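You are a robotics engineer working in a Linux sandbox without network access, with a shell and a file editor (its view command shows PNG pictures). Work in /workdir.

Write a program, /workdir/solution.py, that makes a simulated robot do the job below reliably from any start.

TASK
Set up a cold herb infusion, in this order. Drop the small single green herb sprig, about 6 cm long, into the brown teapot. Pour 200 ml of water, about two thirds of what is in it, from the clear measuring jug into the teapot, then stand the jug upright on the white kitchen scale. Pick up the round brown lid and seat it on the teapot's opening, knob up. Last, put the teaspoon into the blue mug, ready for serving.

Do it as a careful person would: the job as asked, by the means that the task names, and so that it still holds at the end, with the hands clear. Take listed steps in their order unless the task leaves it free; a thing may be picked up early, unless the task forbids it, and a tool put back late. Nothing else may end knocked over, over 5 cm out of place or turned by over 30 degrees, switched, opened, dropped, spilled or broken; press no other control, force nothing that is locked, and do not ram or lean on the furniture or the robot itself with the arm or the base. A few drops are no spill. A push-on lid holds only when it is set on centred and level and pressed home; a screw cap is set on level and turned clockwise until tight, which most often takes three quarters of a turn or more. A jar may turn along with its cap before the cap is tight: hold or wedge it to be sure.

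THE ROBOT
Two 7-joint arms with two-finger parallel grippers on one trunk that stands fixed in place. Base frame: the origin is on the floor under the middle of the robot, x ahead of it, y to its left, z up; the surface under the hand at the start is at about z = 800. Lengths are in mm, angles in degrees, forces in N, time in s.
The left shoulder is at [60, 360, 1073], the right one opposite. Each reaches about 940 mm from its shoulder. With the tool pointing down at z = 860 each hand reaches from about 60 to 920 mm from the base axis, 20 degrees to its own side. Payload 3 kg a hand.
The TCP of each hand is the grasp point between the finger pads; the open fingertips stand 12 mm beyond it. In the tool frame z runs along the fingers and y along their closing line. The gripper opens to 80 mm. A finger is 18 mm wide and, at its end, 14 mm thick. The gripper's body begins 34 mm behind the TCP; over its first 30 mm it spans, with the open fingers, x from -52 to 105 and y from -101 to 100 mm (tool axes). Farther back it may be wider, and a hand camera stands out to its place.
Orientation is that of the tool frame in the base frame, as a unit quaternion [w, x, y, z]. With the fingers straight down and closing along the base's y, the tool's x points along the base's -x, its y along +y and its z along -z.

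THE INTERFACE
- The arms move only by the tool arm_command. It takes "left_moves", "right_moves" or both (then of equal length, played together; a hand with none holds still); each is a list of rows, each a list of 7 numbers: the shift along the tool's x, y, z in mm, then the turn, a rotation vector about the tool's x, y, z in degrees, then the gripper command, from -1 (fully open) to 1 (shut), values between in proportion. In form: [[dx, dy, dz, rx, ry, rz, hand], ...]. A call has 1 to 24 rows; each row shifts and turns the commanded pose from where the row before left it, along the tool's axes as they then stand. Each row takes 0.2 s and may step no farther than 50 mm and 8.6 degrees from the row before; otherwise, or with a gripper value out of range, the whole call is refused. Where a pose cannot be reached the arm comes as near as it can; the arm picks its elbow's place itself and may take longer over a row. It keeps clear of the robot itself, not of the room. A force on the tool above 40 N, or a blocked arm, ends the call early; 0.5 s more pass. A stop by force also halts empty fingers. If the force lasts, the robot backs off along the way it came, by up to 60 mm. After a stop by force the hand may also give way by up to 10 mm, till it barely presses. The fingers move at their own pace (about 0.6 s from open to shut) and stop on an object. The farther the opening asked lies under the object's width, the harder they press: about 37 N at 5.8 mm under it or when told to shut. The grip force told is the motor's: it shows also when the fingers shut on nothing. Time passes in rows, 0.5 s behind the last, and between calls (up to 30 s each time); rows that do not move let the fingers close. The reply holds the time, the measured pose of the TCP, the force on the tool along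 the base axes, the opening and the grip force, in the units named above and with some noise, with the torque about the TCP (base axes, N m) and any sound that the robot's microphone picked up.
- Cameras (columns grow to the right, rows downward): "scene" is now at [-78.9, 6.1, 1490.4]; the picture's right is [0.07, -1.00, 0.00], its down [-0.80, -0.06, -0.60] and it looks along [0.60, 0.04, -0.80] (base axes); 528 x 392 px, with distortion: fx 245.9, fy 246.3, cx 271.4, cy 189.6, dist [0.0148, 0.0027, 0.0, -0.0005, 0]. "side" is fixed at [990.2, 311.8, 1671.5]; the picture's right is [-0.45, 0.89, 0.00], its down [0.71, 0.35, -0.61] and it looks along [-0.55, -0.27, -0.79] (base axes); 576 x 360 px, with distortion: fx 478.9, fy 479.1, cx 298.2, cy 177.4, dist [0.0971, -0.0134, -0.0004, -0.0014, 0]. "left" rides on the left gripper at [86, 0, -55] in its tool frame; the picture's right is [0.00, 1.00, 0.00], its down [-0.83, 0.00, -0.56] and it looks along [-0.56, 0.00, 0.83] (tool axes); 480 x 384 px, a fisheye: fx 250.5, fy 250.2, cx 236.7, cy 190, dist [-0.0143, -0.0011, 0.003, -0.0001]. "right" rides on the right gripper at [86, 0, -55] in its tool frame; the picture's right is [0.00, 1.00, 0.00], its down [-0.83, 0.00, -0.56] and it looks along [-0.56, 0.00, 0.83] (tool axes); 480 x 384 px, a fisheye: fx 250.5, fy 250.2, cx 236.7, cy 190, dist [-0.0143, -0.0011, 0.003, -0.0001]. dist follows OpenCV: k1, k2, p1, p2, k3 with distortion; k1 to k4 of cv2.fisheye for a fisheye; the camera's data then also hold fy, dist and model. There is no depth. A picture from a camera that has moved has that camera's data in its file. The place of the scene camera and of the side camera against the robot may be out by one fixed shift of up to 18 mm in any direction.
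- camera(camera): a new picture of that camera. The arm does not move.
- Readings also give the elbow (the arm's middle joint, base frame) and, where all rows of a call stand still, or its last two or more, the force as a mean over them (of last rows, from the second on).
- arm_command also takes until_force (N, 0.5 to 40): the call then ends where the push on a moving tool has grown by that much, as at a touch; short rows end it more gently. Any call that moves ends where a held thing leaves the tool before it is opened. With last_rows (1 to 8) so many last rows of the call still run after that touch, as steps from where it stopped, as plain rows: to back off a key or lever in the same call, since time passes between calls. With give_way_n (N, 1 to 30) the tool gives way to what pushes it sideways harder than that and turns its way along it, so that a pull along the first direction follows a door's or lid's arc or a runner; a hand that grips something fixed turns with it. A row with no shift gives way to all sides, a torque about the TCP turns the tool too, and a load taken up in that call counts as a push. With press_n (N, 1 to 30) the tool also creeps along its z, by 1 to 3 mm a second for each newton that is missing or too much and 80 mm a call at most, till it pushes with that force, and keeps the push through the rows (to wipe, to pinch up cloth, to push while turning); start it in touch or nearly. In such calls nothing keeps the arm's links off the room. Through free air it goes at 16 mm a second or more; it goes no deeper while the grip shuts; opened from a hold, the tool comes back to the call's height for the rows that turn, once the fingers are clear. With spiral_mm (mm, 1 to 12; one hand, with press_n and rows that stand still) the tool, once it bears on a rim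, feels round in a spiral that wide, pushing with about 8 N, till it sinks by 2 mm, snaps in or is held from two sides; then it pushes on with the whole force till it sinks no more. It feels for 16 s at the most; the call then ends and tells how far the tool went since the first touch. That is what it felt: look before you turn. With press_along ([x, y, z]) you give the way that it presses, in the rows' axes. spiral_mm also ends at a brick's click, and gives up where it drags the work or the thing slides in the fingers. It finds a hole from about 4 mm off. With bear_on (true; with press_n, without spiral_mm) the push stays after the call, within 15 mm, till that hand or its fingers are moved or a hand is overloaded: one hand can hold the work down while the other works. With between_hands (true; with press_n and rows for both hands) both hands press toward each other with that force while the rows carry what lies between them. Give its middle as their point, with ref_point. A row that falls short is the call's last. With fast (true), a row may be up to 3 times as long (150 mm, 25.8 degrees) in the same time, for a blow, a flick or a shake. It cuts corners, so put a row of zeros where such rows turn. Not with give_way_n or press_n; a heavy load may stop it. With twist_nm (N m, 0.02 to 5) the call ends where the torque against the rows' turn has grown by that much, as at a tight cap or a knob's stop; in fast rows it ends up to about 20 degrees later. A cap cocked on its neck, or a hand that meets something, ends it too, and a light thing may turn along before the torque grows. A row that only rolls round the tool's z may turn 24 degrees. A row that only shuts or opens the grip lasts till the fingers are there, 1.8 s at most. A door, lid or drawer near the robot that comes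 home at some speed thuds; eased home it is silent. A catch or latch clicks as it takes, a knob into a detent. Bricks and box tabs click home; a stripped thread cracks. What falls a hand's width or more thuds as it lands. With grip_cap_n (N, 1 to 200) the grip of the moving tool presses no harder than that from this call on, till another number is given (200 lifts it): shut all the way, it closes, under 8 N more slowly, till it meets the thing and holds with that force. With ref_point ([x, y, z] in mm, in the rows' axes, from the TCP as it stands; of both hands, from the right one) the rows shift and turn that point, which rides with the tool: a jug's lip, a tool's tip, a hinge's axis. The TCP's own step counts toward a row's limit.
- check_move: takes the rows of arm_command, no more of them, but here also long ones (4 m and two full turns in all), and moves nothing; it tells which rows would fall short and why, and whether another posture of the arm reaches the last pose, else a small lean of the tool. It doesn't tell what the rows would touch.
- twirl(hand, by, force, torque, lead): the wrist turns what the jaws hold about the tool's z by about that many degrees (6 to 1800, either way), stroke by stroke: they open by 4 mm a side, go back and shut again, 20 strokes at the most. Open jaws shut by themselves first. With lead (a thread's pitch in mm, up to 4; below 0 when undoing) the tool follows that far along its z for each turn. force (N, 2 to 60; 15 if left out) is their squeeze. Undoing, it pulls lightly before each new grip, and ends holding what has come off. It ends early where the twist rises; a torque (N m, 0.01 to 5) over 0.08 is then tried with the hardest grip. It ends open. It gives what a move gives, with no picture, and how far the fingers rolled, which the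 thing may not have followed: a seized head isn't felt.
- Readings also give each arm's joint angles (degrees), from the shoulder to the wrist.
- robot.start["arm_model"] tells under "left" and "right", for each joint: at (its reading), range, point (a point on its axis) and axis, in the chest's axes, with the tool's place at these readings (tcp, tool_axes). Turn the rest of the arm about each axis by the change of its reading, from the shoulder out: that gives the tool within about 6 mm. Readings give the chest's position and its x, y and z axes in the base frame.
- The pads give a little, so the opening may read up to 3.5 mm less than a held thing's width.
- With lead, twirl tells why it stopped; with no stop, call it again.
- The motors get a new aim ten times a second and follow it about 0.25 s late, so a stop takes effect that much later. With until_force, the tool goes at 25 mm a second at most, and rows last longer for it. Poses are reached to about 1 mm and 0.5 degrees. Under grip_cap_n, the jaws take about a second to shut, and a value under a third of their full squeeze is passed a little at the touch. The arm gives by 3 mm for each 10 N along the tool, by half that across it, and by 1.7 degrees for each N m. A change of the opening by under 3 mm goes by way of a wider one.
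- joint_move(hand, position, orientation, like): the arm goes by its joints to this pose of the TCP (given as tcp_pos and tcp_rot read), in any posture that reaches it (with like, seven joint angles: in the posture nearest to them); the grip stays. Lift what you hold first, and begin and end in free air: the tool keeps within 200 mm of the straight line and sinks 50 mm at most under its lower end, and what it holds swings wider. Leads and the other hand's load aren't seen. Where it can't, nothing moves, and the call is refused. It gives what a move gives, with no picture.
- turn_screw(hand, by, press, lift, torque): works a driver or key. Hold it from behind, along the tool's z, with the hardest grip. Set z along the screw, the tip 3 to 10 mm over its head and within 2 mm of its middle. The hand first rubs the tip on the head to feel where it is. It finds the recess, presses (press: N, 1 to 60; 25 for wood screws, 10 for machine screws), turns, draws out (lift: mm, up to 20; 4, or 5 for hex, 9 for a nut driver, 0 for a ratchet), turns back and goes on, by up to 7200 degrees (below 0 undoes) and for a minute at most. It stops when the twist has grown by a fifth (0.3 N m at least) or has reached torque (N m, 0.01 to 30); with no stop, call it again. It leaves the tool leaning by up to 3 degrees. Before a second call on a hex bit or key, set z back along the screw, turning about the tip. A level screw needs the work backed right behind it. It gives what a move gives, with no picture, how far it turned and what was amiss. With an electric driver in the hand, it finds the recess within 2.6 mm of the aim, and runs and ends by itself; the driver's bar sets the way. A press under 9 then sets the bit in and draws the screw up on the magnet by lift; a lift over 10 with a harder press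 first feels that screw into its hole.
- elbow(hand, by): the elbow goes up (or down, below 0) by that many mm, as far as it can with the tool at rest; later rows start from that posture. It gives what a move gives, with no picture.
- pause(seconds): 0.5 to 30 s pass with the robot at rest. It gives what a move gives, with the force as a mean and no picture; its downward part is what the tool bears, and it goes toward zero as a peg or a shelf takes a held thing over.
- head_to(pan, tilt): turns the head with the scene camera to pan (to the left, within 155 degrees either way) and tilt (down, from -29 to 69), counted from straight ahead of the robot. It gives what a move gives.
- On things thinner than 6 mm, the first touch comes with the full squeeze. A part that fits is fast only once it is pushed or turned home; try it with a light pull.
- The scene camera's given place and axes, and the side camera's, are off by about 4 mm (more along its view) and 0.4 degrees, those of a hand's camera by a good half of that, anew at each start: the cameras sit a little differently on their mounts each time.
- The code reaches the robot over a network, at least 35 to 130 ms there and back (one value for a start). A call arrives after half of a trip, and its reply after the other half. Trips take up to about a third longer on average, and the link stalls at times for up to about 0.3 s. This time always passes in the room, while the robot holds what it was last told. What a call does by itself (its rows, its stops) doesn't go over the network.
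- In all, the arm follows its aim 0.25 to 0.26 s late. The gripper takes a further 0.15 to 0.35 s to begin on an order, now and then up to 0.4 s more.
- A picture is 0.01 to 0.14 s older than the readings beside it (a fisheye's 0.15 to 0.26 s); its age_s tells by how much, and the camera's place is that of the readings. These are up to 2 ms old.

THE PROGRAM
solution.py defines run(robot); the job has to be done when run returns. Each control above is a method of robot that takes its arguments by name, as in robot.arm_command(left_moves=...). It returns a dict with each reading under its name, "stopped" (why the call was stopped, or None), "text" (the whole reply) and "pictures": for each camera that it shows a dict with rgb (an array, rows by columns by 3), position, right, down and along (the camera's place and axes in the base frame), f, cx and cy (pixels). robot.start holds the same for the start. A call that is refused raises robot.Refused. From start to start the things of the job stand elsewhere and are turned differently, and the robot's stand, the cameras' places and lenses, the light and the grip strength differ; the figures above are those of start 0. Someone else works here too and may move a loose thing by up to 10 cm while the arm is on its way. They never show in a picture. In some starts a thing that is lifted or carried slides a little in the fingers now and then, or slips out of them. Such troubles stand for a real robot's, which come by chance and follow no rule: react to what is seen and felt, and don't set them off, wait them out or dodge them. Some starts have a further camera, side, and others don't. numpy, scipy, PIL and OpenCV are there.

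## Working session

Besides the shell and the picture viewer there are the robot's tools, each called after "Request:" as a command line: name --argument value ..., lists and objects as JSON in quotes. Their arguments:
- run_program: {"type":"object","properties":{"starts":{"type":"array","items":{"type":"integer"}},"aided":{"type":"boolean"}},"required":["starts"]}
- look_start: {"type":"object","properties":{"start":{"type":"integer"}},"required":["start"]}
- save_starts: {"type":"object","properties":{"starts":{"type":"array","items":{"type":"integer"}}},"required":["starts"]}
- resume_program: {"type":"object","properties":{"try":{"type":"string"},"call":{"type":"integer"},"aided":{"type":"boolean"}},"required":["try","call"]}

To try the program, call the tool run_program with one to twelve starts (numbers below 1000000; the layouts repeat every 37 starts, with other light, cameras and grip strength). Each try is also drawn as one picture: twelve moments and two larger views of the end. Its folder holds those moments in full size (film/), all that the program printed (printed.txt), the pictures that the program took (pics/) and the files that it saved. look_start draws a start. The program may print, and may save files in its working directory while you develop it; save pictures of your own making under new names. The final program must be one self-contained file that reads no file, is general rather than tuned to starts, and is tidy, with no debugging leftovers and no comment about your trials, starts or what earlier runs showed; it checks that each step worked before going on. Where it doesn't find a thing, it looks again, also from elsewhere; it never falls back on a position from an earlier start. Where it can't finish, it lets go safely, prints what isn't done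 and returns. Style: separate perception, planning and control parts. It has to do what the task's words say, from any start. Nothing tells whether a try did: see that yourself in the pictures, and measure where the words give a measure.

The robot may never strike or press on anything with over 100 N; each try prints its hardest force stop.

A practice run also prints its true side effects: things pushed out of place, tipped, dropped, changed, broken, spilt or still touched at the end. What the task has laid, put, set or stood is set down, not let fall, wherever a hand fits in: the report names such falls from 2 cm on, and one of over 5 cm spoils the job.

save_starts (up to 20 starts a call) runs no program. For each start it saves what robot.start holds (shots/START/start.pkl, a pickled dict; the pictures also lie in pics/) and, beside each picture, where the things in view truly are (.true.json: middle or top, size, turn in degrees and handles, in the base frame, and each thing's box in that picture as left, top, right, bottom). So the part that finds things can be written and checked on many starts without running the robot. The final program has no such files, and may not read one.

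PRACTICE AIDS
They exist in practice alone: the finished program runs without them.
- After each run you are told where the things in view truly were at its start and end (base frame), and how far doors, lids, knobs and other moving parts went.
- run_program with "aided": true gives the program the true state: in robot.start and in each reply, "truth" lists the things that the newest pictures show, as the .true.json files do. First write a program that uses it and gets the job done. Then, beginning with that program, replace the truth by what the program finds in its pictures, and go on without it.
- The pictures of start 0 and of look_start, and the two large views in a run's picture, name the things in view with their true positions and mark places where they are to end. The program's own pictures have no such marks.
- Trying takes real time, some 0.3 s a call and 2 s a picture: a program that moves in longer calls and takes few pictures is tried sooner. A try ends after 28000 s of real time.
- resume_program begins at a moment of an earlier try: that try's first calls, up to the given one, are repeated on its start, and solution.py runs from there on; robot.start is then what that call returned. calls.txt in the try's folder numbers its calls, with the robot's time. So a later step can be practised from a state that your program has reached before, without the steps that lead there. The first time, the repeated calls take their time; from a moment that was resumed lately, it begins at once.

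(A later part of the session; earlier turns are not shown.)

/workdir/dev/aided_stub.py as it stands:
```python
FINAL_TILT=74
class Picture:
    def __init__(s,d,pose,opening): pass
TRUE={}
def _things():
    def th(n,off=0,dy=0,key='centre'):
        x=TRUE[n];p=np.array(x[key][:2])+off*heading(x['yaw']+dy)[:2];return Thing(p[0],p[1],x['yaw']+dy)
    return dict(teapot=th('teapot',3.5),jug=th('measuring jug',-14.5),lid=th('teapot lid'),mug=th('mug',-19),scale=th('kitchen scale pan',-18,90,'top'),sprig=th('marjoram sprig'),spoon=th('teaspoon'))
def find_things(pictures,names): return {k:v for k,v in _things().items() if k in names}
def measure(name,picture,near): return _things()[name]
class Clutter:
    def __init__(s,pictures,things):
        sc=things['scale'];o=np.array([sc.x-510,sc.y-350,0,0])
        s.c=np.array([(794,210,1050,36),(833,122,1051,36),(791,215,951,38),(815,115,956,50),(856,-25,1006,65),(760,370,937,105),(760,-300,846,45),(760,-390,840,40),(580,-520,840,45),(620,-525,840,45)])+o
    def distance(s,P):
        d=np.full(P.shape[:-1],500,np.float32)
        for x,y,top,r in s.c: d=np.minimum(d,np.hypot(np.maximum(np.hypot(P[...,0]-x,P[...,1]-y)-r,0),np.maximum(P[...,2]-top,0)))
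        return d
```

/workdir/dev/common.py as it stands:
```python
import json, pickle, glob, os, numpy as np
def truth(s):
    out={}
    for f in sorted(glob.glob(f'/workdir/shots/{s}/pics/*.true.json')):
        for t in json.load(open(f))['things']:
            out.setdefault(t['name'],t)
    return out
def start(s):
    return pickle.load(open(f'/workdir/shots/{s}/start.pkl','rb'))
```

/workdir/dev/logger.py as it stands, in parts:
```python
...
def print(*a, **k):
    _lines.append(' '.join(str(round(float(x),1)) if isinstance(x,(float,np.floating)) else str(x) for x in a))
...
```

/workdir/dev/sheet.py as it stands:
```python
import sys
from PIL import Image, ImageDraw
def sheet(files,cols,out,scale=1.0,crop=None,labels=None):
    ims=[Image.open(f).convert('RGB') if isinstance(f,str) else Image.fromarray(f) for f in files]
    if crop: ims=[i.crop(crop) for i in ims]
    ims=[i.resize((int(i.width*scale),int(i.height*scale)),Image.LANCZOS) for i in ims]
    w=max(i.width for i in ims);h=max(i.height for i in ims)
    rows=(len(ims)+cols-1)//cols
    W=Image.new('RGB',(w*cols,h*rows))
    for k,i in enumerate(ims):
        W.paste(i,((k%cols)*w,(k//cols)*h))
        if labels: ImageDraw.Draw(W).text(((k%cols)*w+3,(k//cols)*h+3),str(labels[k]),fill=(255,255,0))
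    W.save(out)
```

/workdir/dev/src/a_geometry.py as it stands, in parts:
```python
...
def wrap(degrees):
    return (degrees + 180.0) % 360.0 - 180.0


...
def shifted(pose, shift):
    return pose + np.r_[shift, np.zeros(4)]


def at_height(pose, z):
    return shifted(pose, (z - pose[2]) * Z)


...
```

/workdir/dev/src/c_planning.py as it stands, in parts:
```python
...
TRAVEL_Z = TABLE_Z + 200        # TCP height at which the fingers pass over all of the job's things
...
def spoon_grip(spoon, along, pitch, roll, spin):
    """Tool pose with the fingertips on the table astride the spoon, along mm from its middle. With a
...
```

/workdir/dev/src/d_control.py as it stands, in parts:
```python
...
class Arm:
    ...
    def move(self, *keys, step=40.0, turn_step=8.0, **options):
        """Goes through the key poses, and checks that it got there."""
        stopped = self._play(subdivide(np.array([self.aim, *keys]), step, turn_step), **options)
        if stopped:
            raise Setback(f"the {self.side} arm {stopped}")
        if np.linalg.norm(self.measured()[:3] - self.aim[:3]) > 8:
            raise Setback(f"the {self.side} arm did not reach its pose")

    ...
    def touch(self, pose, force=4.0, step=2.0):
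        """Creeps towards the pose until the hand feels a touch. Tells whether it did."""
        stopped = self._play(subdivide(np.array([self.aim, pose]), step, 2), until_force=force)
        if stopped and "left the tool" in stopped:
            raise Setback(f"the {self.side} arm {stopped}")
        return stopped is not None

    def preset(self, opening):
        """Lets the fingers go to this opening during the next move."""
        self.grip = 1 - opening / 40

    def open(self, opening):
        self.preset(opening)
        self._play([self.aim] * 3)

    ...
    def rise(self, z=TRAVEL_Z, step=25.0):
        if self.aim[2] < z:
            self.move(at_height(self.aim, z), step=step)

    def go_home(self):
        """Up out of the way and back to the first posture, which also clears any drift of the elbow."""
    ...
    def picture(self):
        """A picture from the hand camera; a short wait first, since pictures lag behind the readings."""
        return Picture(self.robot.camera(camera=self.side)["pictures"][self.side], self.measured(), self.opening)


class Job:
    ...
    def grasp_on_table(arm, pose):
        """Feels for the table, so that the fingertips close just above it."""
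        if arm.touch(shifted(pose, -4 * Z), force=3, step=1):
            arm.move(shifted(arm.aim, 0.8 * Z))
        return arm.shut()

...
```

View /workdir/runs/008_start1/film.png

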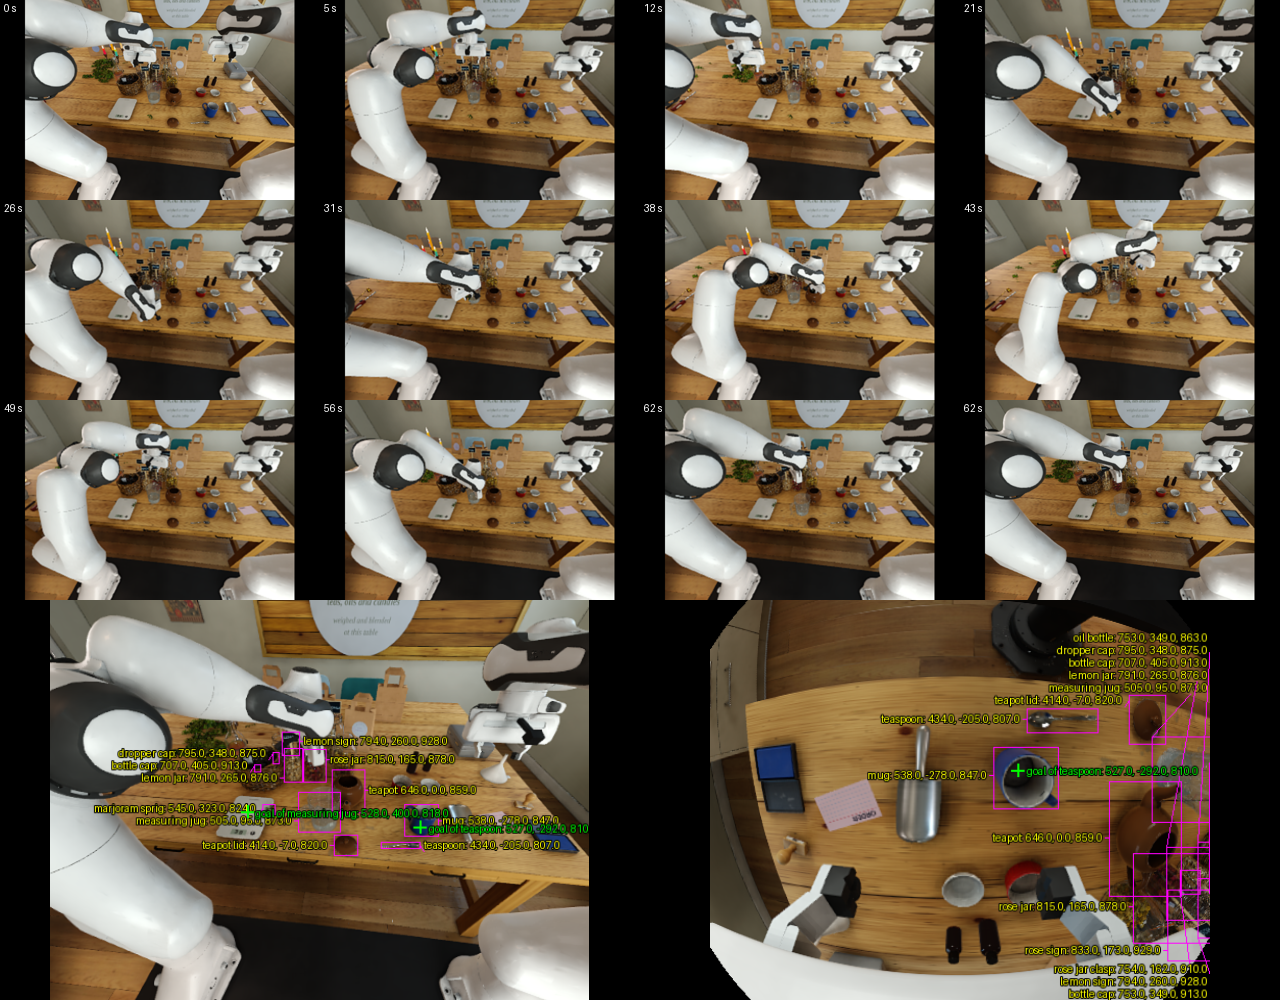

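```bash
cd /workdir/dev; cat > tr.py <<'EOF'
import pickle,sys,numpy as np
run=sys.argv[1]; a=int(sys.argv[2]); b=int(sys.argv[3]); side=sys.argv[4]; names=sys.argv[5:]
for n,m,c,r,t in pickle.load(open(f'/workdir/runs/{run}/trace.pkl','rb')):
    if a<=n<=b:
        print(n,m[:5],c[:10],'t%.1f'%r['time'],np.round(r[side+'_tcp_pos']).astype(int),'F',r[side+'_wrist_force'],'T',r[side+'_torque'],'w',r[side+'_grip_width'],r[side+'_grip_force'],(r.get('stopped') or '')[:40],r.get('heard',''),
          *[(k,np.round(t[k].get('centre',t[k].get('top'))).astype(int).tolist(),round(t[k]['yaw']),t[k].get('tilt','')) for k in names if k in t])
EOF
python3 tr.py 008_start1 36 47 left jug; python3 tr.py 008_start17 110 122 right spoon; python3 -c "
import pickle
t=pickle.load(open('/workdir/runs/008_start17/trace.pkl','rb'))
print(t[-1][4]); print(t[-1][3])"
```

```text
37 arm_c _play t53.6 [590 143 973] F [0.6, 0.3, 0.8] T [0.01, -0.03, 0.01] w 33.7 0.1   ('jug', [625, 169, 872], 180, 0)
39 arm_c _play t56.2 [591 143 924] F [0.1, -0.9, -0.6] T [0.02, 0.03, 0.02] w 33.7 0.1   ('jug', [625, 169, 872], 180, 0)
41 arm_c _play t57.5 [590 143 924] F [-1.4, 0.6, 0.8] T [-0.08, 0.07, 0.06] w 4.3 21.2   ('jug', [626, 169, 873], 179, 0)
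42 arm_c _play t58.4 [590 143 924] F [-0.2, 0.4, -0.4] T [-0.02, 0.05, 0.03] w 4.3 20.8   ('jug', [626, 169, 873], 179, 0)
43 arm_c _play t59.6 [591 142 939] F [0.4, 0.5, -5.3] T [-0.1, 0.2, 0.0] w 4.3 21.1   ('jug', [626, 168, 887], 179, 1)
45 arm_c _play t62.2 [ 590  142 1061] F [-1.3, -0.4, -0.5] T [-0.01, -0.01, -0.01] w 0.2 16.7 stopped in row 9 (left hand): the held t  ('jug', [505, 94, 874], 130, 1)
110 arm_c _play t197.8 [ 564 -173  981] F [0.3, 0.6, 0.6] T [0.04, 0.01, 0.01] w 25.6 0.1   ('spoon', [565, -230, 807], -90, 0)
111 arm_c _play t202.5 [ 565 -172  875] F [1.1, -0.5, 0.0] T [0.03, 0.01, 0.0] w 25.6 0.0   ('spoon', [565, -230, 807], -90, 0)
113 arm_c _play t205.3 [ 564 -171  822] F [-0.5, 0.4, -0.6] T [-0.02, -0.02, 0.01] w 25.6 0.1   ('spoon', [565, -230, 807], -90, 0)
114 arm_c _play t207.7 [ 566 -172  815] F [0.0, 1.6, 0.6] T [0.01, 0.01, 0.05] w 25.6 0.1 stopped in row 9 (right hand): the force  ('spoon', [565, -230, 807], -90, 0)
115 arm_c _play t208.4 [ 566 -172  815] F [-0.4, -0.2, -0.2] T [0.01, 0.03, -0.02] w 25.6 0.0   ('spoon', [565, -230, 807], -90, 0)
116 arm_c _play t209.4 [ 566 -172  816] F [0.0, 0.4, 0.6] T [0.01, -0.01, 0.04] w 8.1 26.8   ('spoon', [565, -230, 807], -90, 4)
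117 arm_c _play t210.4 [ 566 -172  816] F [-0.5, 0.3, 1.2] T [0.03, 0.02, -0.02] w 8.1 26.9   ('spoon', [565, -230, 807], -90, 4)
118 arm_c _play t211.7 [ 564 -172  855] F [0.6, -0.7, 0.1] T [0.04, 0.0, 0.0] w 8.1 26.3   ('spoon', [564, -229, 825], -90, 20)
120 arm_c _play t213.7 [ 563 -174  984] F [-0.3, 1.1, 0.4] T [-0.05, -0.05, 0.02] w 0.2 21.1 stopped in row 6 (right hand): the held   ('spoon', [561, -199, 807], -90, 18)
{'sprig': {'name': 'marjoram sprig', 'centre': [510.0, -370.0, 806.0], 'size': [61.0, 29.0, 11.0], 'yaw': -123.0, 'tilt': 3, 'foot_top_z': [798.0, 813.0]}, 'teapot': {'name': 'teapot', 'centre': [596.0, 0.0, 859.0], 'size': [253.0, 140.0, 119.0], 'yaw': 0.0, 'tilt': 0, 'foot_top_z': [800.0, 919.0], 'handles': [[717.0, 0.0, 868.0]]}, 'jug': {'name': 'measuring jug', 'centre': [488.0, 388.0, 890.0], 'size': [173.0, 120.0, 145.0], 'yaw': -70.0, 'tilt': 0, 'foot_top_z': [818.0, 963.0], 'handles': [[515.0, 312.0, 898.0]]}, 'scale': {'name': 'kitchen scale pan', 'top': [478.0, 400.0, 818.0], 'size': [146.0, 140.0], 'yaw': -90.0}, 'lid': {'name': 'teapot lid', 'centre': [600.0, -1.0, 929.0], 'size': [86.0, 86.0, 40.0], 'yaw': -55.0, 'tilt': 0, 'foot_top_z': [909.0, 949.0], 'handles': [[600.0, -1.0, 945.0]]}, 'spoon': {'name': 'teaspoon', 'centre': [561.0, -199.0, 807.0], 'size': [140.0, 29.0, 14.0], 'yaw': -90.0, 'tilt': 18, 'foot_top_z': [796.0, 819.0], 'handles': [[561.0, -179.0, 807.0]]}, 'mug': {'name': 'mug', 'centre': [412.0, -239.0, 847.0], 'size': [116.0, 78.0, 95.0], 'yaw': -4.0, 'tilt': 0, 'foot_top_z': [800.0, 895.0], 'handles': [[465.0, -243.0, 855.0]]}}
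{'stopped': 'stopped in row 6 (right hand): the held thing left the tool; the commanded pose is now the measured one', 'time': 213.7, 'left_tcp_pos': [506.2, 400.1, 1162.9], 'left_tcp_rot': [-0.138, -0.002, 0.99, 0.001], 'left_wrist_force': [-0.2, -0.3, 1.5], 'left_torque': [0.01, -0.08, -0.01], 'left_grip_width': 34.2, 'left_grip_force': 0.0, 'left_joint angles': [-1.7, -9.7, -2.6, 113.7, -1.7, 91.9, -3.7], 'left_elbow': [84.7, 364.2, 1396.6], 'right_tcp_pos': [563.4, -173.9, 984.5], 'right_tcp_rot': [-0.147, -0.691, 0.693, -0.146], 'right_wrist_force': [-0.3, 1.1, 0.4], 'right_torque': [-0.05, -0.05, 0.02], 'right_grip_width': 0.2, 'right_grip_force': 21.1, 'right_joint angles': [16.0, 10.2, 11.1, 118.2, -25.4, 65.7, -49.3], 'right_elbow': [186.1, -310.5, 1368.6], "right joints allow a turn about the tool's z of": [170.0, -160.0], 'chest position': [-0.7, 0.0, 1073.0], 'chest axes': [[1.0, 0.0, 0.0005], [0.0, 1.0, -0.0001], [-0.0005, 0.0001, 1.0]], 'head pan, tilt': [-1.6, 44.3], 'stopped in row 6 (right hand)': 'the held thing left the tool; the commanded pose is now the measured one'}
```

```bash
cd /workdir/dev; python3 - <<'EOF'
import pickle
from sheet import sheet
a=pickle.load(open('../runs/008_start1/log.pkl','rb'));b=pickle.load(open('../runs/008_start17/log.pkl','rb'))
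print([(d['call'],d['tags'][1]) for d in a]);print([(d['call'],d['tags'][1]) for d in b])
A={d['call']:d for d in a};B={d['call']:d for d in b}
sel=[A[24],A[32],A[44],A[46],B[119],B[122]]
sheet([d['rgb'] for d in sel],3,'v.png',labels=[d['call'] for d in sel])
EOF
grep -il spoon ../runs/00[3-7]*/solution.py; tail -n 12 ../runs/005_start0/printed.txt | cut -c1-200
```

```text
[(4, 'survey'), (6, 'survey'), (9, 'survey'), (11, 'survey'), (14, 'look:sprig'), (17, 'look:sprig'), (24, 'drop_sprig'), (26, 'look:teapot'), (32, 'drop_sprig'), (36, 'look:jug'), (38, 'look:jug'), (40, 'look:jug'), (44, 'take_jug'), (46, 'run'), (47, 'run')]
[(4, 'survey'), (6, 'survey'), (9, 'survey'), (11, 'survey'), (14, 'look:sprig'), (17, 'look:sprig'), (24, 'drop_sprig'), (26, 'look:teapot'), (32, 'drop_sprig'), (36, 'look:jug'), (38, 'look:jug'), (40, 'look:jug'), (44, 'take_jug'), (47, 'look:teapot'), (49, 'run'), (57, 'look:scale'), (63, 'pour_water'), (67, 'look:lid'), (70, 'look:lid'), (76, 'seat_lid'), (79, 'look:teapot'), (85, 'seat_lid'), (89, 'look:spoon'), (92, 'look:spoon'), (99, 'take_spoon'), (109, 'look:spoon'), (112, 'look:spoon'), (119, 'take_spoon'), (121, 'run'), (122, 'run')]
../runs/003_start0/solution.py
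../runs/004_start0/solution.py
left_torque: [0.33, -0.05, 0.02]
left_grip_width: 21.9
left_grip_force:
   jug [561.0, 138.0, 872.0] 86.0 0 [800.0, 945.0] tcp [567.7, 249.7, 1014.0] [-0.158, -0.666, 0.714, -0.146] w 52.1 0.0 F [0.3, -0.4, -0.1] [-0.04, 0.01, -0.02]
grasp 78 132 0 1
   jug [561.0, 138.0, 872.0] 86.0 0 [800.0, 945.0] tcp [565.8, 201.2, 932.0] [0.001, 0.731, 0.682, 0.001] w 21.8 36.8 F [-0.2, 0.3, -0.4] [-0.06, 0.08, -0.01]
   jug [560.0, 144.0, 908.0] 86.0 5 [828.0, 989.0] tcp [564.9, 201.3, 973.0] [-0.001, 0.731, 0.682, -0.001] w 21.8 36.9 F [-0.2, -0.2, -4.2] [0.32, 0.0, -0.01]
{'name': 'measuring jug', 'centre': [561.0, 152.0, 901.0], 'size': [173.0, 120.0, 145.0], 'yaw': 86.0, 'tilt': 12, 'foot_top_z': [812.0, 990.0], 'handles': [[567.0, 229.0, 925.0]]}
   jug [561.0, 152.0, 901.0] 86.0 12 [812.0, 990.0] tcp [564.9, 201.4, 973.1] [-0.001, 0.731, 0.682, -0.002] w 21.8 37.1 F [-0.4, 0.3, -4.4] [0.27, 0.0, 0.0]
STOP stopped in row 2 (left hand): the force on the tool changed by as much as was asked; the commanded pose now lies on the row's line, as far along as the tool got
   jug [539.0, 379.0, 903.0] 86.0 13 [813.0, 992.0] tcp [541.9, 427.9, 975.3] [0.001, 0.729, 0.684, 0.0] w 21.8 36.8 F [-0.2, 0.5, -2.3] [0.13, 0.02, 0.01]
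   jug [538.0, 380.0, 890.0] 89.0 0 [818.0, 963.0] tcp [481.1, 350.1, 1059.5] [-0.085, -0.001, 0.996, 0.001] w 51.8 0.1 F [0.2, 1.3, -0.5] [0.01, -0.01, -0.01]
```

View /workdir/dev/v.png

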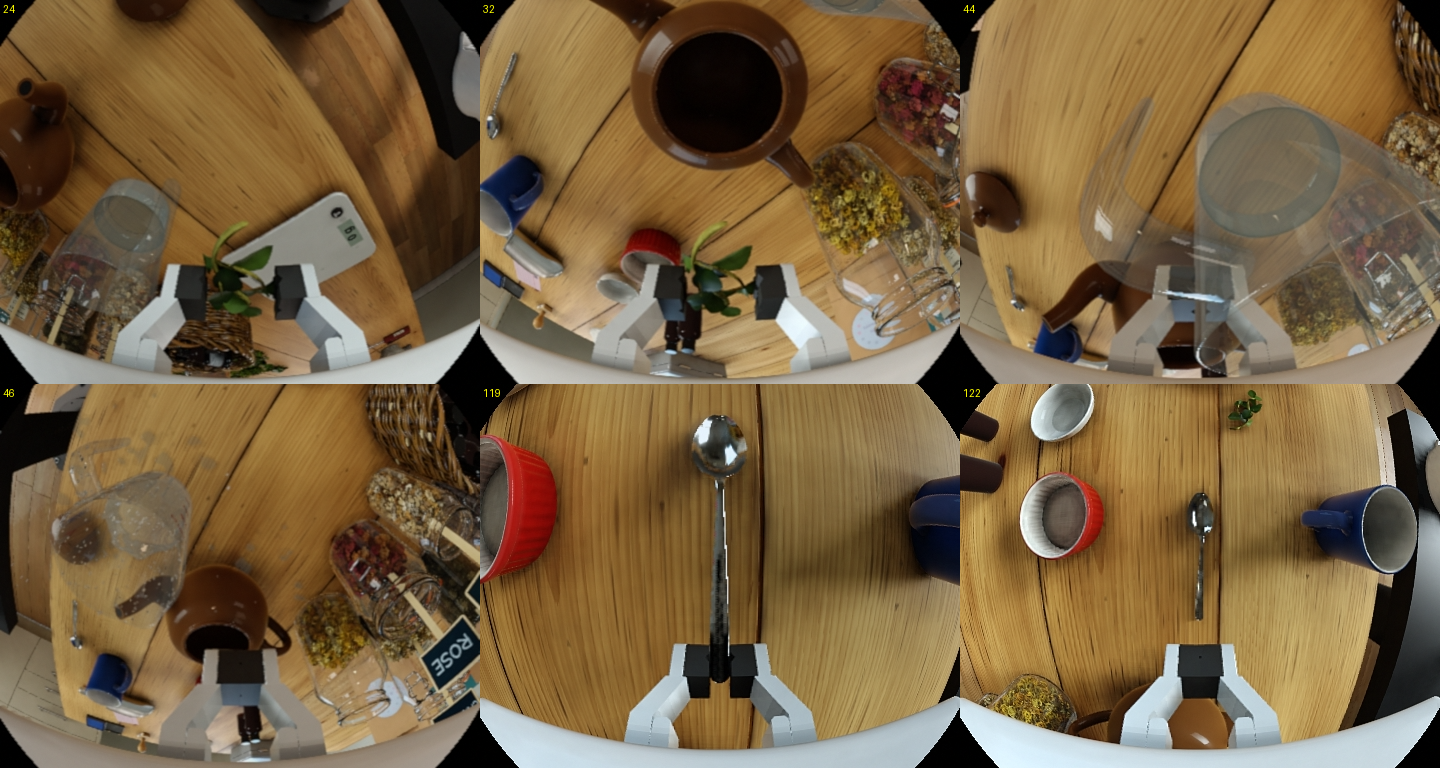

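```bash
cd /workdir; cat > solution.py <<'EOF'
import numpy as np
from scipy.spatial.transform import Rotation as R
def run(robot):
    r=robot.start
    r=robot.pause(seconds=0.5)
    side='left' if r['left_grip_force']>5 else 'right'
    name='measuring jug' if side=='left' else 'teaspoon'
    w,x,y,z=r[side+'_tcp_rot'];A=R.from_quat([x,y,z,w]).as_matrix()
    for k in range(14):
        d=A.T@[0,0,10]
        r=robot.arm_command(**{side+'_moves':[[*d,0,0,0,1]]})
        t=[t for t in r['truth'] if t['name']==name][0]
        print(r['time'],round(r[side+'_tcp_pos'][2]),r[side+'_grip_width'],r[side+'_grip_force'],t['centre'],t['tilt'],(r['stopped'] or '')[:50],r.get('heard',''))
        if r['stopped']: break
EOF
```

```text
(no output)
```

Request:
resume_program --try "008_start1" --call 44 --aided true

```text
start 1: the program ran to its end; ended at 64 s after 8 calls; force stops 0; side effects: sprig marjoram was dropped, not set down; picture: runs/009_start1/film.png
truly, at the start (base frame, mm): marjoram sprig middle [450.0, 165.0, 806.0], turned 50.0 degrees; teapot middle [646.0, 0.0, 859.0], turned 0.0 degrees; measuring jug middle [625.0, 169.0, 872.0], turned 180.0 degrees; kitchen scale pan top [528.0, 400.0, 818.0], turned -90.0 degrees; teapot lid middle [414.0, -7.0, 820.0], turned 2.0 degrees; teaspoon middle [434.0, -205.0, 807.0], turned -84.0 degrees; mug middle [538.0, -278.0, 847.0], turned 53.0 degrees; lemon sign middle [794.0, 260.0, 928.0], turned -84.0 degrees; rose jar clasp middle [754.0, 162.0, 910.0], turned to 9.0 degrees (shut 184.0, open 9.0); rose sign middle [833.0, 173.0, 929.0], turned -90.0 degrees; bottle cap middle [753.0, 349.0, 913.0], turned 162.0 degrees; bottle cap middle [707.0, 405.0, 913.0], turned 3.0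 degrees; bottle cap middle [747.0, 391.0, 894.0], turned 108.0 degrees; dropper cap middle [795.0, 348.0, 875.0], turned 160.0 degrees; lemon jar middle [791.0, 265.0, 876.0], turned -90.0 degrees; dropper cap middle [705.0, 447.0, 875.0], turned -117.0 degrees
truly, at the end (base frame, mm): marjoram sprig middle [547.0, 336.0, 824.0], turned -15.0 degrees; teapot middle [646.0, 0.0, 859.0], turned 0.0 degrees; measuring jug middle [527.0, 124.0, 872.0], turned 174.0 degrees; kitchen scale pan top [528.0, 400.0, 818.0], turned -90.0 degrees; teapot lid middle [414.0, -7.0, 820.0], turned 2.0 degrees; teaspoon middle [434.0, -205.0, 807.0], turned -84.0 degrees; mug middle [538.0, -278.0, 847.0], turned 53.0 degrees; rose jar clasp middle [754.0, 162.0, 910.0], turned to 9.0 degrees (shut 184.0, open 9.0); lemon sign middle [794.0, 260.0, 928.0], turned -84.0 degrees; rose sign middle [833.0, 173.0, 929.0], turned -90.0 degrees; rose jar middle [815.0, 165.0, 878.0], turned -90.0 degrees; lemon jar middle [791.0, 265.0, 876.0], turned -90.0 degrees; bottle cap middle [753.0, 349.0, 913.0], turned 162.0 degrees; bottle cap middle [707.0, 405.0, 913.0], turned 3.0 degrees; oil bottle middle [753.0, 349.0, 863.0], turned 162.0 degrees; dropper cap middle [795.0, 348.0, 875.0], turned 160.0 degrees
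truly, parts that move: rose jar clasp turns from 184 (shut) to 9 (open) degrees: 9 at the start, 9 to 9 on the way, 9 at the end; kitchen scale tare button slides from 0 (shut) to 2 (open) mm: -0 at the start, -0 to -0 on the way, -0 at the end; chamomile jar clasp turns from 184 (shut) to 9 (open) degrees: 9 at the start, 9 to 9 on the way, 9 at the end; bottle drawer slides from 0 (shut) to 310 (open) mm: 0 at the start, 0 to 0 on the way, 0 at the end; rose jar lid turns from 0 (shut) to 221 (open) degrees: 221 at the start, 221 to 221 on the way, 221 at the end
59.4 949 4.1 21.3 [626.0, 168.0, 897.0] 0  
60.2 958 4.1 21.1 [625.0, 168.0, 907.0] 0  
60.9 968 4.1 21.2 [626.0, 168.0, 917.0] 0  
61.7 979 4.1 21.0 [625.0, 168.0, 927.0] 0  
62.4 988 4.1 21.0 [626.0, 168.0, 937.0] 0  
63.2 999 12.0 0.0 [578.0, 144.0, 895.0] 33  
64.4 1008 0.0 16.2 [527.0, 124.0, 873.0] 0 stopped in row 1 (left hand): the held thing left
```

Request:
resume_program --try "008_start17" --call 119 --aided true

```text
start 17: the program ran to its end; ended at 220 s after 15 calls; force stops 0; side effects: teaspoon is still touched; sprig marjoram was dropped, not set down; picture: runs/010_start17/film.png
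truly, at the start (base frame, mm): marjoram sprig middle [350.0, 164.0, 806.0], turned -158.0 degrees; teapot middle [596.0, 0.0, 859.0], turned 0.0 degrees; measuring jug middle [547.0, 193.0, 872.0], turned -29.0 degrees; kitchen scale pan top [478.0, 400.0, 818.0], turned -90.0 degrees; teapot lid middle [385.0, -66.0, 820.0], turned -55.0 degrees; teaspoon middle [450.0, -170.0, 807.0], turned 0.0 degrees; mug middle [412.0, -239.0, 847.0], turned -4.0 degrees; lemon sign middle [744.0, 260.0, 928.0], turned -84.0 degrees; bottle cap middle [703.0, 349.0, 913.0], turned 162.0 degrees; rose sign middle [783.0, 172.0, 929.0], turned -90.0 degrees; bottle cap middle [658.0, 405.0, 913.0], turned 3.0 degrees; rose jar clasp middle [704.0, 162.0, 910.0], turned to 9.0 degrees (shut 184.0, open 9.0); bottle cap middle [697.0, 391.0, 894.0], turned 108.0 degrees; dropper cap middle [745.0, 348.0, 875.0], turned 160.0 degrees; bottle cap middle [772.0, 381.0, 913.0], turned 175.0 degrees; bottle cap middle [745.0, 409.0, 904.0], turned -161.0 degrees
truly, at the end (base frame, mm): marjoram sprig middle [522.0, -346.0, 806.0], turned 114.0 degrees; teapot middle [596.0, 0.0, 859.0], turned 0.0 degrees; measuring jug middle [486.0, 388.0, 890.0], turned -71.0 degrees; kitchen scale pan top [478.0, 400.0, 818.0], turned -90.0 degrees; teapot lid middle [600.0, 0.0, 929.0], turned -55.0 degrees; teaspoon middle [565.0, -224.0, 953.0], turned -90.0 degrees; mug middle [412.0, -239.0, 847.0], turned -4.0 degrees; ramekin middle [710.0, -250.0, 823.0], turned -90.0 degrees; bottle cap middle [658.0, 405.0, 913.0], turned 3.0 degrees; dropper cap middle [655.0, 447.0, 875.0], turned -117.0 degrees; dip dish middle [720.0, -380.0, 815.0], turned -90.0 degrees; bottle cap middle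 [703.0, 349.0, 913.0], turned 162.0 degrees; dropper cap middle [683.0, 472.0, 875.0], turned -134.0 degrees; dropper cap middle [695.0, 430.0, 875.0], turned 73.0 degrees; bottle cap middle [697.0, 391.0, 894.0], turned 108.0 degrees; calendula jar middle [806.0, 25.0, 903.0], turned -90.0 degrees
truly, parts that move: rose jar clasp turns from 184 (shut) to 9 (open) degrees: 9 at the start, 9 to 9 on the way, 9 at the end; chamomile jar clasp turns from 184 (shut) to 9 (open) degrees: 9 at the start, 9 to 9 on the way, 9 at the end; rose jar lid turns from 0 (shut) to 221 (open) degrees: 221 at the start, 221 to 221 on the way, 221 at the end; kitchen scale tare button slides from 0 (shut) to 2 (open) mm: -0 at the start, -0 to -0 on the way, -0 at the end; bottle drawer slides from 0 (shut) to 310 (open) mm: 0 at the start, 0 to 0 on the way, 0 at the end; packing drawer slides from 0 (shut) to 310 (open) mm: 0 at the start, 0 to 0 on the way, 0 at the end
209.8 867 9.1 0.0 [564.0, -226.0, 831.0] 26  
210.6 877 8.8 26.2 [564.0, -225.0, 836.0] 31  
211.4 885 8.4 27.0 [565.0, -225.0, 844.0] 31  
212.1 896 8.4 27.3 [565.0, -224.0, 854.0] 31  
212.9 906 8.4 26.5 [566.0, -224.0, 864.0] 31  
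213.7 914 8.4 27.0 [566.0, -223.0, 873.0] 31  
214.4 924 8.4 27.0 [565.0, -224.0, 883.0] 32  
215.2 934 8.4 27.0 [566.0, -224.0, 893.0] 32  
215.9 944 8.4 27.0 [565.0, -225.0, 903.0] 32  
216.7 954 8.4 26.6 [565.0, -225.0, 913.0] 32  
217.5 964 8.4 26.6 [565.0, -225.0, 922.0] 32  
218.2 974 8.4 27.0 [565.0, -225.0, 932.0] 32  
219.0 984 8.4 26.9 [565.0, -224.0, 942.0] 32  
219.8 995 8.4 27.2 [565.0, -224.0, 953.0] 32
```

```bash
cd /workdir/dev
cat > exp.sh <<'EOF'
#!/bin/bash
# exp.sh file : aided build with run() replaced by the file
cd /workdir/dev
cat src/a_geometry.py aided_stub.py src/c_planning.py src/d_control.py $1 logger.py > ../solution.py; python3 -m py_compile ../solution.py
EOF
chmod +x exp.sh
cat > e1.py <<'EOF'
def run(robot):
    job=Job(robot); arm=job.right
    arm.go_home(); arm.picture()
    for along,pitch in ((-50,0),(-30,0),(-45,15),(-30,15),(-35,30),(-20,30),(-54,0)):
        sp=_things()['spoon']
        spin=wrap(sp.yaw+180)
        pose=spoon_grip(sp,along,pitch,0,spin)
        arm.preset(26)
        arm.move(at_height(pose,TRAVEL_Z-60)); arm.move(shifted(pose,8*Z),step=20)
        w=job.grasp_on_table(arm,pose)
        t0=TRUE['teaspoon']['tilt']; z0=arm.aim[2]
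        arm.move(shifted(arm.aim,110*Z),step=20); arm.picture(); t1=TRUE['teaspoon']['tilt']
        arm.move(shifted(arm.aim,60*X),step=30);arm.move(shifted(arm.aim,-60*X),step=30)
        print(along,pitch,'w',w,arm.opening,'tilt',t0,t1,TRUE['teaspoon']['tilt'],'z',z0-pose[2],';')
        arm.touch(at_height(arm.aim,z0+1),force=8,step=5)
        arm.open(26); arm.rise(TRAVEL_Z-60)
EOF
./exp.sh e1.py; python3 -c "
from common import *
for s in range(37):
    t=truth(s)['teaspoon'];m=truth(s)['mug'];print(s,t['centre'][:2],t['yaw'],m['centre'][:2],end='; ')"
```

```text
0 [496.0, -205.0] -164.0 [483.0, -350.0]; 1 [434.0, -205.0] -84.0 [538.0, -278.0]; 2 [436.0, -291.0] 174.0 [566.0, -172.0]; 3 [660.0, -194.0] -115.0 [523.0, -233.0]; 4 [419.0, -220.0] 73.0 [628.0, -293.0]; 5 [617.0, -112.0] -31.0 [546.0, -258.0]; 6 [609.0, -123.0] -116.0 [464.0, -166.0]; 7 [550.0, -170.0] 0.0 [594.0, -277.0]; 8 [519.0, -235.0] 60.0 [619.0, -384.0]; 9 [493.0, -425.0] -177.0 [387.0, -319.0]; 10 [407.0, -238.0] 59.0 [606.0, -157.0]; 11 [399.0, -242.0] -16.0 [582.0, -308.0]; 12 [498.0, -263.0] 31.0 [676.0, -264.0]; 13 [462.0, -224.0] -77.0 [624.0, -261.0]; 14 [565.0, -144.0] -139.0 [530.0, -309.0]; 15 [652.0, -307.0] -88.0 [450.0, -240.0]; 16 [562.0, -230.0] -179.0 [465.0, -339.0]; 17 [450.0, -170.0] 0.0 [412.0, -239.0]; 18 [455.0, -319.0] 128.0 [620.0, -160.0]; 19 [660.0, -233.0] 94.0 [486.0, -282.0]; 20 [407.0, -337.0] 67.0 [527.0, -307.0]; 21 [387.0, -189.0] -169.0 [564.0, -279.0]; 22 [426.0, -162.0] -75.0 [554.0, -306.0]; 23 [440.0, -318.0] -68.0 [567.0, -293.0]; 24 [634.0, -211.0] 156.0 [558.0, -334.0]; 25 [568.0, -202.0] 131.0 [587.0, -336.0]; 26 [431.0, -237.0] -92.0 [541.0, -126.0]; 27 [642.0, -141.0] 91.0 [520.0, -227.0]; 28 [562.0, -193.0] -179.0 [554.0, -291.0]; 29 [466.0, -163.0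] 46.0 [575.0, -293.0]; 30 [485.0, -333.0] 79.0 [608.0, -209.0]; 31 [503.0, -155.0] -8.0 [521.0, -290.0]; 32 [603.0, -180.0] 117.0 [492.0, -212.0]; 33 [377.0, -186.0] -6.0 [489.0, -297.0]; 34 [475.0, -283.0] 40.0 [680.0, -307.0]; 35 [641.0, -241.0] -50.0 [489.0, -272.0]; 36 [359.0, -194.0] 63.0 [497.0, -134.0]; 
```

Request:
run_program --starts '[21]' --aided true

```text
start 21: the program ran to its end; ended at 155 s after 93 calls; force stops 2, the hardest at 40 N; side effects: none; picture: runs/011_start21/film.png
truly, at the start (base frame, mm): marjoram sprig middle [388.0, 62.0, 806.0], turned 74.0 degrees; teapot middle [555.0, -5.0, 859.0], turned -78.0 degrees; measuring jug middle [392.0, 228.0, 872.0], turned 7.0 degrees; kitchen scale pan top [478.0, 400.0, 818.0], turned -90.0 degrees; teapot lid middle [374.0, -83.0, 820.0], turned 53.0 degrees; teaspoon middle [387.0, -189.0, 807.0], turned -169.0 degrees; mug middle [564.0, -279.0, 847.0], turned 90.0 degrees; lemon sign middle [744.0, 260.0, 928.0], turned -84.0 degrees; rose sign middle [783.0, 172.0, 929.0], turned -90.0 degrees; rose jar clasp middle [704.0, 162.0, 910.0], turned to 9.0 degrees (shut 184.0, open 9.0); bottle cap middle [703.0, 349.0, 913.0], turned 162.0 degrees; bottle cap middle [658.0, 405.0, 913.0], turned 3.0 degrees; dropper cap middle [745.0, 348.0, 875.0], turned 160.0 degrees; lemon jar middle [741.0, 265.0, 876.0], turned -90.0 degrees; chamomile jar clasp middle [871.0, 88.0, 994.0], turned to 9.0 degrees (shut 184.0, open 9.0); bottle cap middle [697.0, 391.0, 894.0], turned 108.0 degrees
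truly, at the end (base frame, mm): marjoram sprig middle [388.0, 62.0, 806.0], turned 74.0 degrees; teapot middle [555.0, -5.0, 859.0], turned -78.0 degrees; measuring jug middle [392.0, 228.0, 872.0], turned 7.0 degrees; kitchen scale pan top [478.0, 400.0, 818.0], turned -90.0 degrees; teapot lid middle [374.0, -83.0, 820.0], turned 53.0 degrees; teaspoon middle [389.0, -191.0, 807.0], turned -169.0 degrees; mug middle [564.0, -279.0, 847.0], turned 90.0 degrees; lemon sign middle [744.0, 260.0, 928.0], turned -84.0 degrees; rose sign middle [783.0, 172.0, 929.0], turned -90.0 degrees; rose jar clasp middle [704.0, 162.0, 910.0], turned to 9.0 degrees (shut 184.0, open 9.0); bottle cap middle [703.0, 349.0, 913.0], turned 162.0 degrees; bottle cap middle [658.0, 405.0, 913.0], turned 3.0 degrees; ramekin middle [710.0, -250.0, 823.0], turned -90.0 degrees; dropper cap middle [745.0, 348.0, 875.0], turned 160.0 degrees; lemon jar middle [741.0, 265.0, 876.0], turned -90.0 degrees; chamomile jar clasp middle [871.0, 88.0, 994.0], turned to 9.0 degrees (shut 184.0, open 9.0)
truly, parts that move: rose jar clasp turns from 184 (shut) to 9 (open) degrees: 9 at the start, 9 to 9 on the way, 9 at the end; chamomile jar clasp turns from 184 (shut) to 9 (open) degrees: 9 at the start, 9 to 9 on the way, 9 at the end; packing drawer slides from 0 (shut) to 310 (open) mm: 0 at the start, 0 to 0 on the way, 0 at the end; lavender jar clasp turns from 184 (shut) to 9 (open) degrees: 9 at the start, 9 to 9 on the way, 9 at the end
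  [5] stopped in row 11 (right hand): the force on the tool passed its limit at 40 N (the readin | -50 0 w 8.1 8.1 tilt 2 2 2 z 0.6 ; |   [18] stopped in row 9 (right hand): the force on the tool passed its limit at 40 N (the reading | -30 0 w 6.5 6.5 tilt 1 1 1 z 1.0 ; | -45 15 w 7.8 7.8 tilt 3 35 36 z 0.7 ; | -30 15 w 6.7 6.7 tilt 4 4 4 z 0.5 ; | -35 30 w 7.1 7.1 tilt 5 5 5 z 0.7 ; | -20 30 w 6.1 6.1 tilt 5 5 5 z 0.5 ; | -54 0 w 8.3 8.3 tilt 4 4 4 z 0.6 ;
```

```bash
cd /workdir/dev; python3 tr.py 011_start21 4 7 right spoon; python3 tr.py 011_start21 17 19 right spoon;python3 tr.py 011_start21 30 32 right spoon; python3 tr.py 011_start21 82 85 right spoon; python3 -c "
import pickle
for n,m,c,r,t in pickle.load(open('/workdir/runs/011_start21/trace.pkl','rb')):
    if n in(5,18): print(r['stopped'])
    if r.get('stopped'): print(n,r['right_wrist_force'],r['right_tcp_pos'][2],end='; ')"
```

```text
4 arm_c _play t6.1 [ 437 -179  821] F [0.1, 0.1, 0.5] T [0.0, -0.01, -0.02] w 26.4 0.1   ('spoon', [387, -189, 807], -169, 0)
5 arm_c _play t8.8 [ 436 -180  812] F [0.2, 0.1, 0.2] T [-0.02, 0.01, 0.01] w 26.4 0.1 stopped in row 11 (right hand): the forc  ('spoon', [387, -189, 807], -169, 0)
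6 arm_c _play t9.6 [ 436 -180  813] F [0.1, 0.0, -0.3] T [-0.04, 0.02, 0.01] w 26.4 0.1   ('spoon', [387, -189, 807], -169, 0)
7 arm_c _play t11.0 [ 436 -180  813] F [0.5, 0.7, 0.2] T [0.03, 0.0, -0.01] w 8.1 42.5   ('spoon', [387, -189, 807], -169, 2)
17 arm_c _play t29.2 [ 416 -184  820] F [-0.6, 1.2, -0.6] T [-0.03, -0.03, 0.03] w 26.3 0.1   ('spoon', [387, -189, 807], -169, 0)
18 arm_c _play t31.6 [ 416 -184  813] F [-0.3, 0.3, -0.3] T [-0.01, -0.01, -0.03] w 26.3 0.1 stopped in row 9 (right hand): the force  ('spoon', [387, -189, 807], -169, 0)
19 arm_c _play t32.4 [ 416 -184  813] F [1.0, -0.3, -1.1] T [0.01, 0.01, 0.0] w 26.3 0.0   ('spoon', [387, -189, 807], -169, 0)
30 arm_c _play t50.7 [ 433 -180  823] F [0.0, 0.0, 0.4] T [0.02, -0.02, -0.01] w 25.6 0.0   ('spoon', [387, -190, 807], -169, 0)
31 arm_c _play t53.5 [ 434 -180  814] F [-0.4, -0.2, 0.1] T [0.03, 0.02, -0.01] w 25.6 0.0 stopped in row 11 (right hand): the forc  ('spoon', [387, -190, 807], -169, 0)
32 arm_c _play t54.3 [ 434 -181  815] F [0.4, 0.3, -0.1] T [0.01, 0.04, 0.0] w 25.6 0.1   ('spoon', [387, -190, 807], -169, 0)
82 arm_c _play t136.1 [ 442 -180  820] F [-0.4, -0.1, -0.1] T [0.04, -0.01, 0.0] w 26.1 0.2   ('spoon', [389, -191, 807], -169, 5)
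83 arm_c _play t138.7 [ 442 -182  812] F [0.3, -0.1, -0.1] T [0.03, 0.01, 0.01] w 26.1 0.0 stopped in row 10 (right hand): the forc  ('spoon', [389, -191, 807], -169, 5)
84 arm_c _play t139.5 [ 442 -181  814] F [0.7, 0.4, 0.2] T [0.02, -0.04, 0.03] w 26.1 0.0   ('spoon', [389, -191, 807], -169, 5)
85 arm_c _play t140.9 [ 442 -181  814] F [-0.8, 0.0, 0.2] T [-0.01, -0.05, 0.01] w 8.3 43.0   ('spoon', [390, -191, 807], -169, 4)
stopped in row 11 (right hand): the force on the tool passed its limit at 40 N (the readings are from after the stop); the commanded pose is now the measured one
5 [0.2, 0.1, 0.2] 812.3; stopped in row 9 (right hand): the force on the tool passed its limit at 40 N (the readings are from after the stop); the commanded pose is now the measured one
18 [-0.3, 0.3, -0.3] 812.7; 26 [1.2, 0.8, -0.3] 813.3; 31 [-0.4, -0.2, 0.1] 814.3; 44 [0.2, 0.0, 0.2] 814.1; 57 [-0.1, 0.0, 0.4] 815.3; 70 [0.1, -0.4, 0.8] 815.1; 83 [0.3, -0.1, -0.1] 812.3; 
```

```bash
cd /workdir
cat > solution.py <<'EOF'
import numpy as np
from scipy.spatial.transform import Rotation as R
def run(robot):
    r=robot.pause(seconds=0.5)
    side='left';name='measuring jug'
    w,x,y,z=r[side+'_tcp_rot'];A=R.from_quat([x,y,z,w]).as_matrix()
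    robot.arm_command(left_moves=[[0,0,5.5,0,0,0,0.15]]*2)
    robot.arm_command(left_moves=[[0,0,0,0,0,0,1]]);robot.arm_command(left_moves=[[0,0,0,0,0,0,1]]*2)
    for k in range(12):
        d=A.T@[0,0,12]
        r=robot.arm_command(**{side+'_moves':[[*d,0,0,0,1]]})
        t=[t for t in r['truth'] if t['name']==name][0]
        print(r['time'],round(r[side+'_tcp_pos'][2]),r[side+'_grip_width'],r[side+'_grip_force'],t['centre'],t['tilt'],(r['stopped'] or '')[:50],r.get('heard',''))
        if r['stopped']: break
EOF
```

```text
(no output)
```

Request:
resume_program --try "008_start1" --call 40 --aided true

```text
start 1: the program ran to its end; ended at 68 s after 16 calls; force stops 0; side effects: spilled 4 ml or g; measuring jug is still touched; sprig marjoram was dropped, not set down; something was spilt; picture: runs/012_start1/film.png
truly, at the start (base frame, mm): marjoram sprig middle [450.0, 165.0, 806.0], turned 50.0 degrees; teapot middle [646.0, 0.0, 859.0], turned 0.0 degrees; measuring jug middle [625.0, 169.0, 872.0], turned 180.0 degrees; kitchen scale pan top [528.0, 400.0, 818.0], turned -90.0 degrees; teapot lid middle [414.0, -7.0, 820.0], turned 2.0 degrees; teaspoon middle [434.0, -205.0, 807.0], turned -84.0 degrees; mug middle [538.0, -278.0, 847.0], turned 53.0 degrees; lemon sign middle [794.0, 260.0, 928.0], turned -84.0 degrees; rose jar clasp middle [754.0, 162.0, 910.0], turned to 9.0 degrees (shut 184.0, open 9.0); rose sign middle [833.0, 173.0, 929.0], turned -90.0 degrees; bottle cap middle [753.0, 349.0, 913.0], turned 162.0 degrees; bottle cap middle [707.0, 405.0, 913.0], turned 3.0 degrees; bottle cap middle [747.0, 391.0, 894.0], turned 108.0 degrees; dropper cap middle [795.0, 348.0, 875.0], turned 160.0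 degrees; lemon jar middle [791.0, 265.0, 876.0], turned -90.0 degrees; dropper cap middle [705.0, 447.0, 875.0], turned -117.0 degrees
truly, at the end (base frame, mm): marjoram sprig middle [547.0, 336.0, 824.0], turned -15.0 degrees; teapot middle [646.0, 0.0, 859.0], turned 0.0 degrees; measuring jug middle [627.0, 169.0, 992.0], turned 174.0 degrees; kitchen scale pan top [528.0, 400.0, 818.0], turned -90.0 degrees; teapot lid middle [414.0, -7.0, 820.0], turned 2.0 degrees; teaspoon middle [434.0, -205.0, 807.0], turned -84.0 degrees; mug middle [538.0, -278.0, 847.0], turned 53.0 degrees; rose jar clasp middle [754.0, 162.0, 910.0], turned to 9.0 degrees (shut 184.0, open 9.0); lemon sign middle [794.0, 260.0, 928.0], turned -84.0 degrees; rose sign middle [833.0, 173.0, 929.0], turned -90.0 degrees; rose jar middle [815.0, 165.0, 878.0], turned -90.0 degrees; bottle cap middle [753.0, 349.0, 913.0], turned 162.0 degrees; lemon jar middle [791.0, 265.0, 876.0], turned -90.0 degrees; bottle cap middle [707.0, 405.0, 913.0], turned 3.0 degrees; dropper cap middle [795.0, 348.0, 875.0], turned 160.0 degrees; oil bottle middle [753.0, 349.0, 863.0], turned 162.0 degrees
truly, parts that move: rose jar clasp turns from 184 (shut) to 9 (open) degrees: 9 at the start, 9 to 9 on the way, 9 at the end; kitchen scale tare button slides from 0 (shut) to 2 (open) mm: -0 at the start, -0 to -0 on the way, -0 at the end; chamomile jar clasp turns from 184 (shut) to 9 (open) degrees: 9 at the start, 9 to 9 on the way, 9 at the end; bottle drawer slides from 0 (shut) to 310 (open) mm: 0 at the start, 0 to 0 on the way, 0 at the end; rose jar lid turns from 0 (shut) to 221 (open) degrees: 221 at the start, 221 to 221 on the way, 221 at the end
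59.2 925 4.2 21.3 [625.0, 168.0, 884.0] 1  
60.0 936 4.2 21.2 [625.0, 168.0, 896.0] 0  
60.7 948 4.2 20.8 [626.0, 168.0, 908.0] 0  
61.5 960 4.2 21.3 [625.0, 168.0, 920.0] 0  
62.2 972 4.2 20.9 [625.0, 168.0, 932.0] 0  
63.2 982 5.9 17.0 [617.0, 164.0, 912.0] 10  
63.9 995 3.0 20.9 [626.0, 170.0, 932.0] 1  
64.7 1007 3.0 20.7 [625.0, 171.0, 944.0] 0  
65.4 1021 3.0 21.0 [626.0, 169.0, 957.0] 0  
66.2 1032 3.0 21.2 [627.0, 169.0, 968.0] 0  
67.0 1044 3.0 20.7 [627.0, 169.0, 980.0] 0  
67.7 1056 3.0 20.8 [627.0, 169.0, 992.0] 0
```

```bash
cd /workdir/dev
python3 - <<'EOF'
import pickle
from sheet import sheet
b=pickle.load(open('../runs/008_start17/log.pkl','rb'))
B={d['call']:d for d in b}
sel=[B[k] for k in (4,6,9,11,36,38,47,57,63,70,79,85)]
sheet([d['rgb'] for d in sel],4,'v.png',labels=[d['call'] for d in sel],scale=0.9)
EOF
```

```text
(no output)
```

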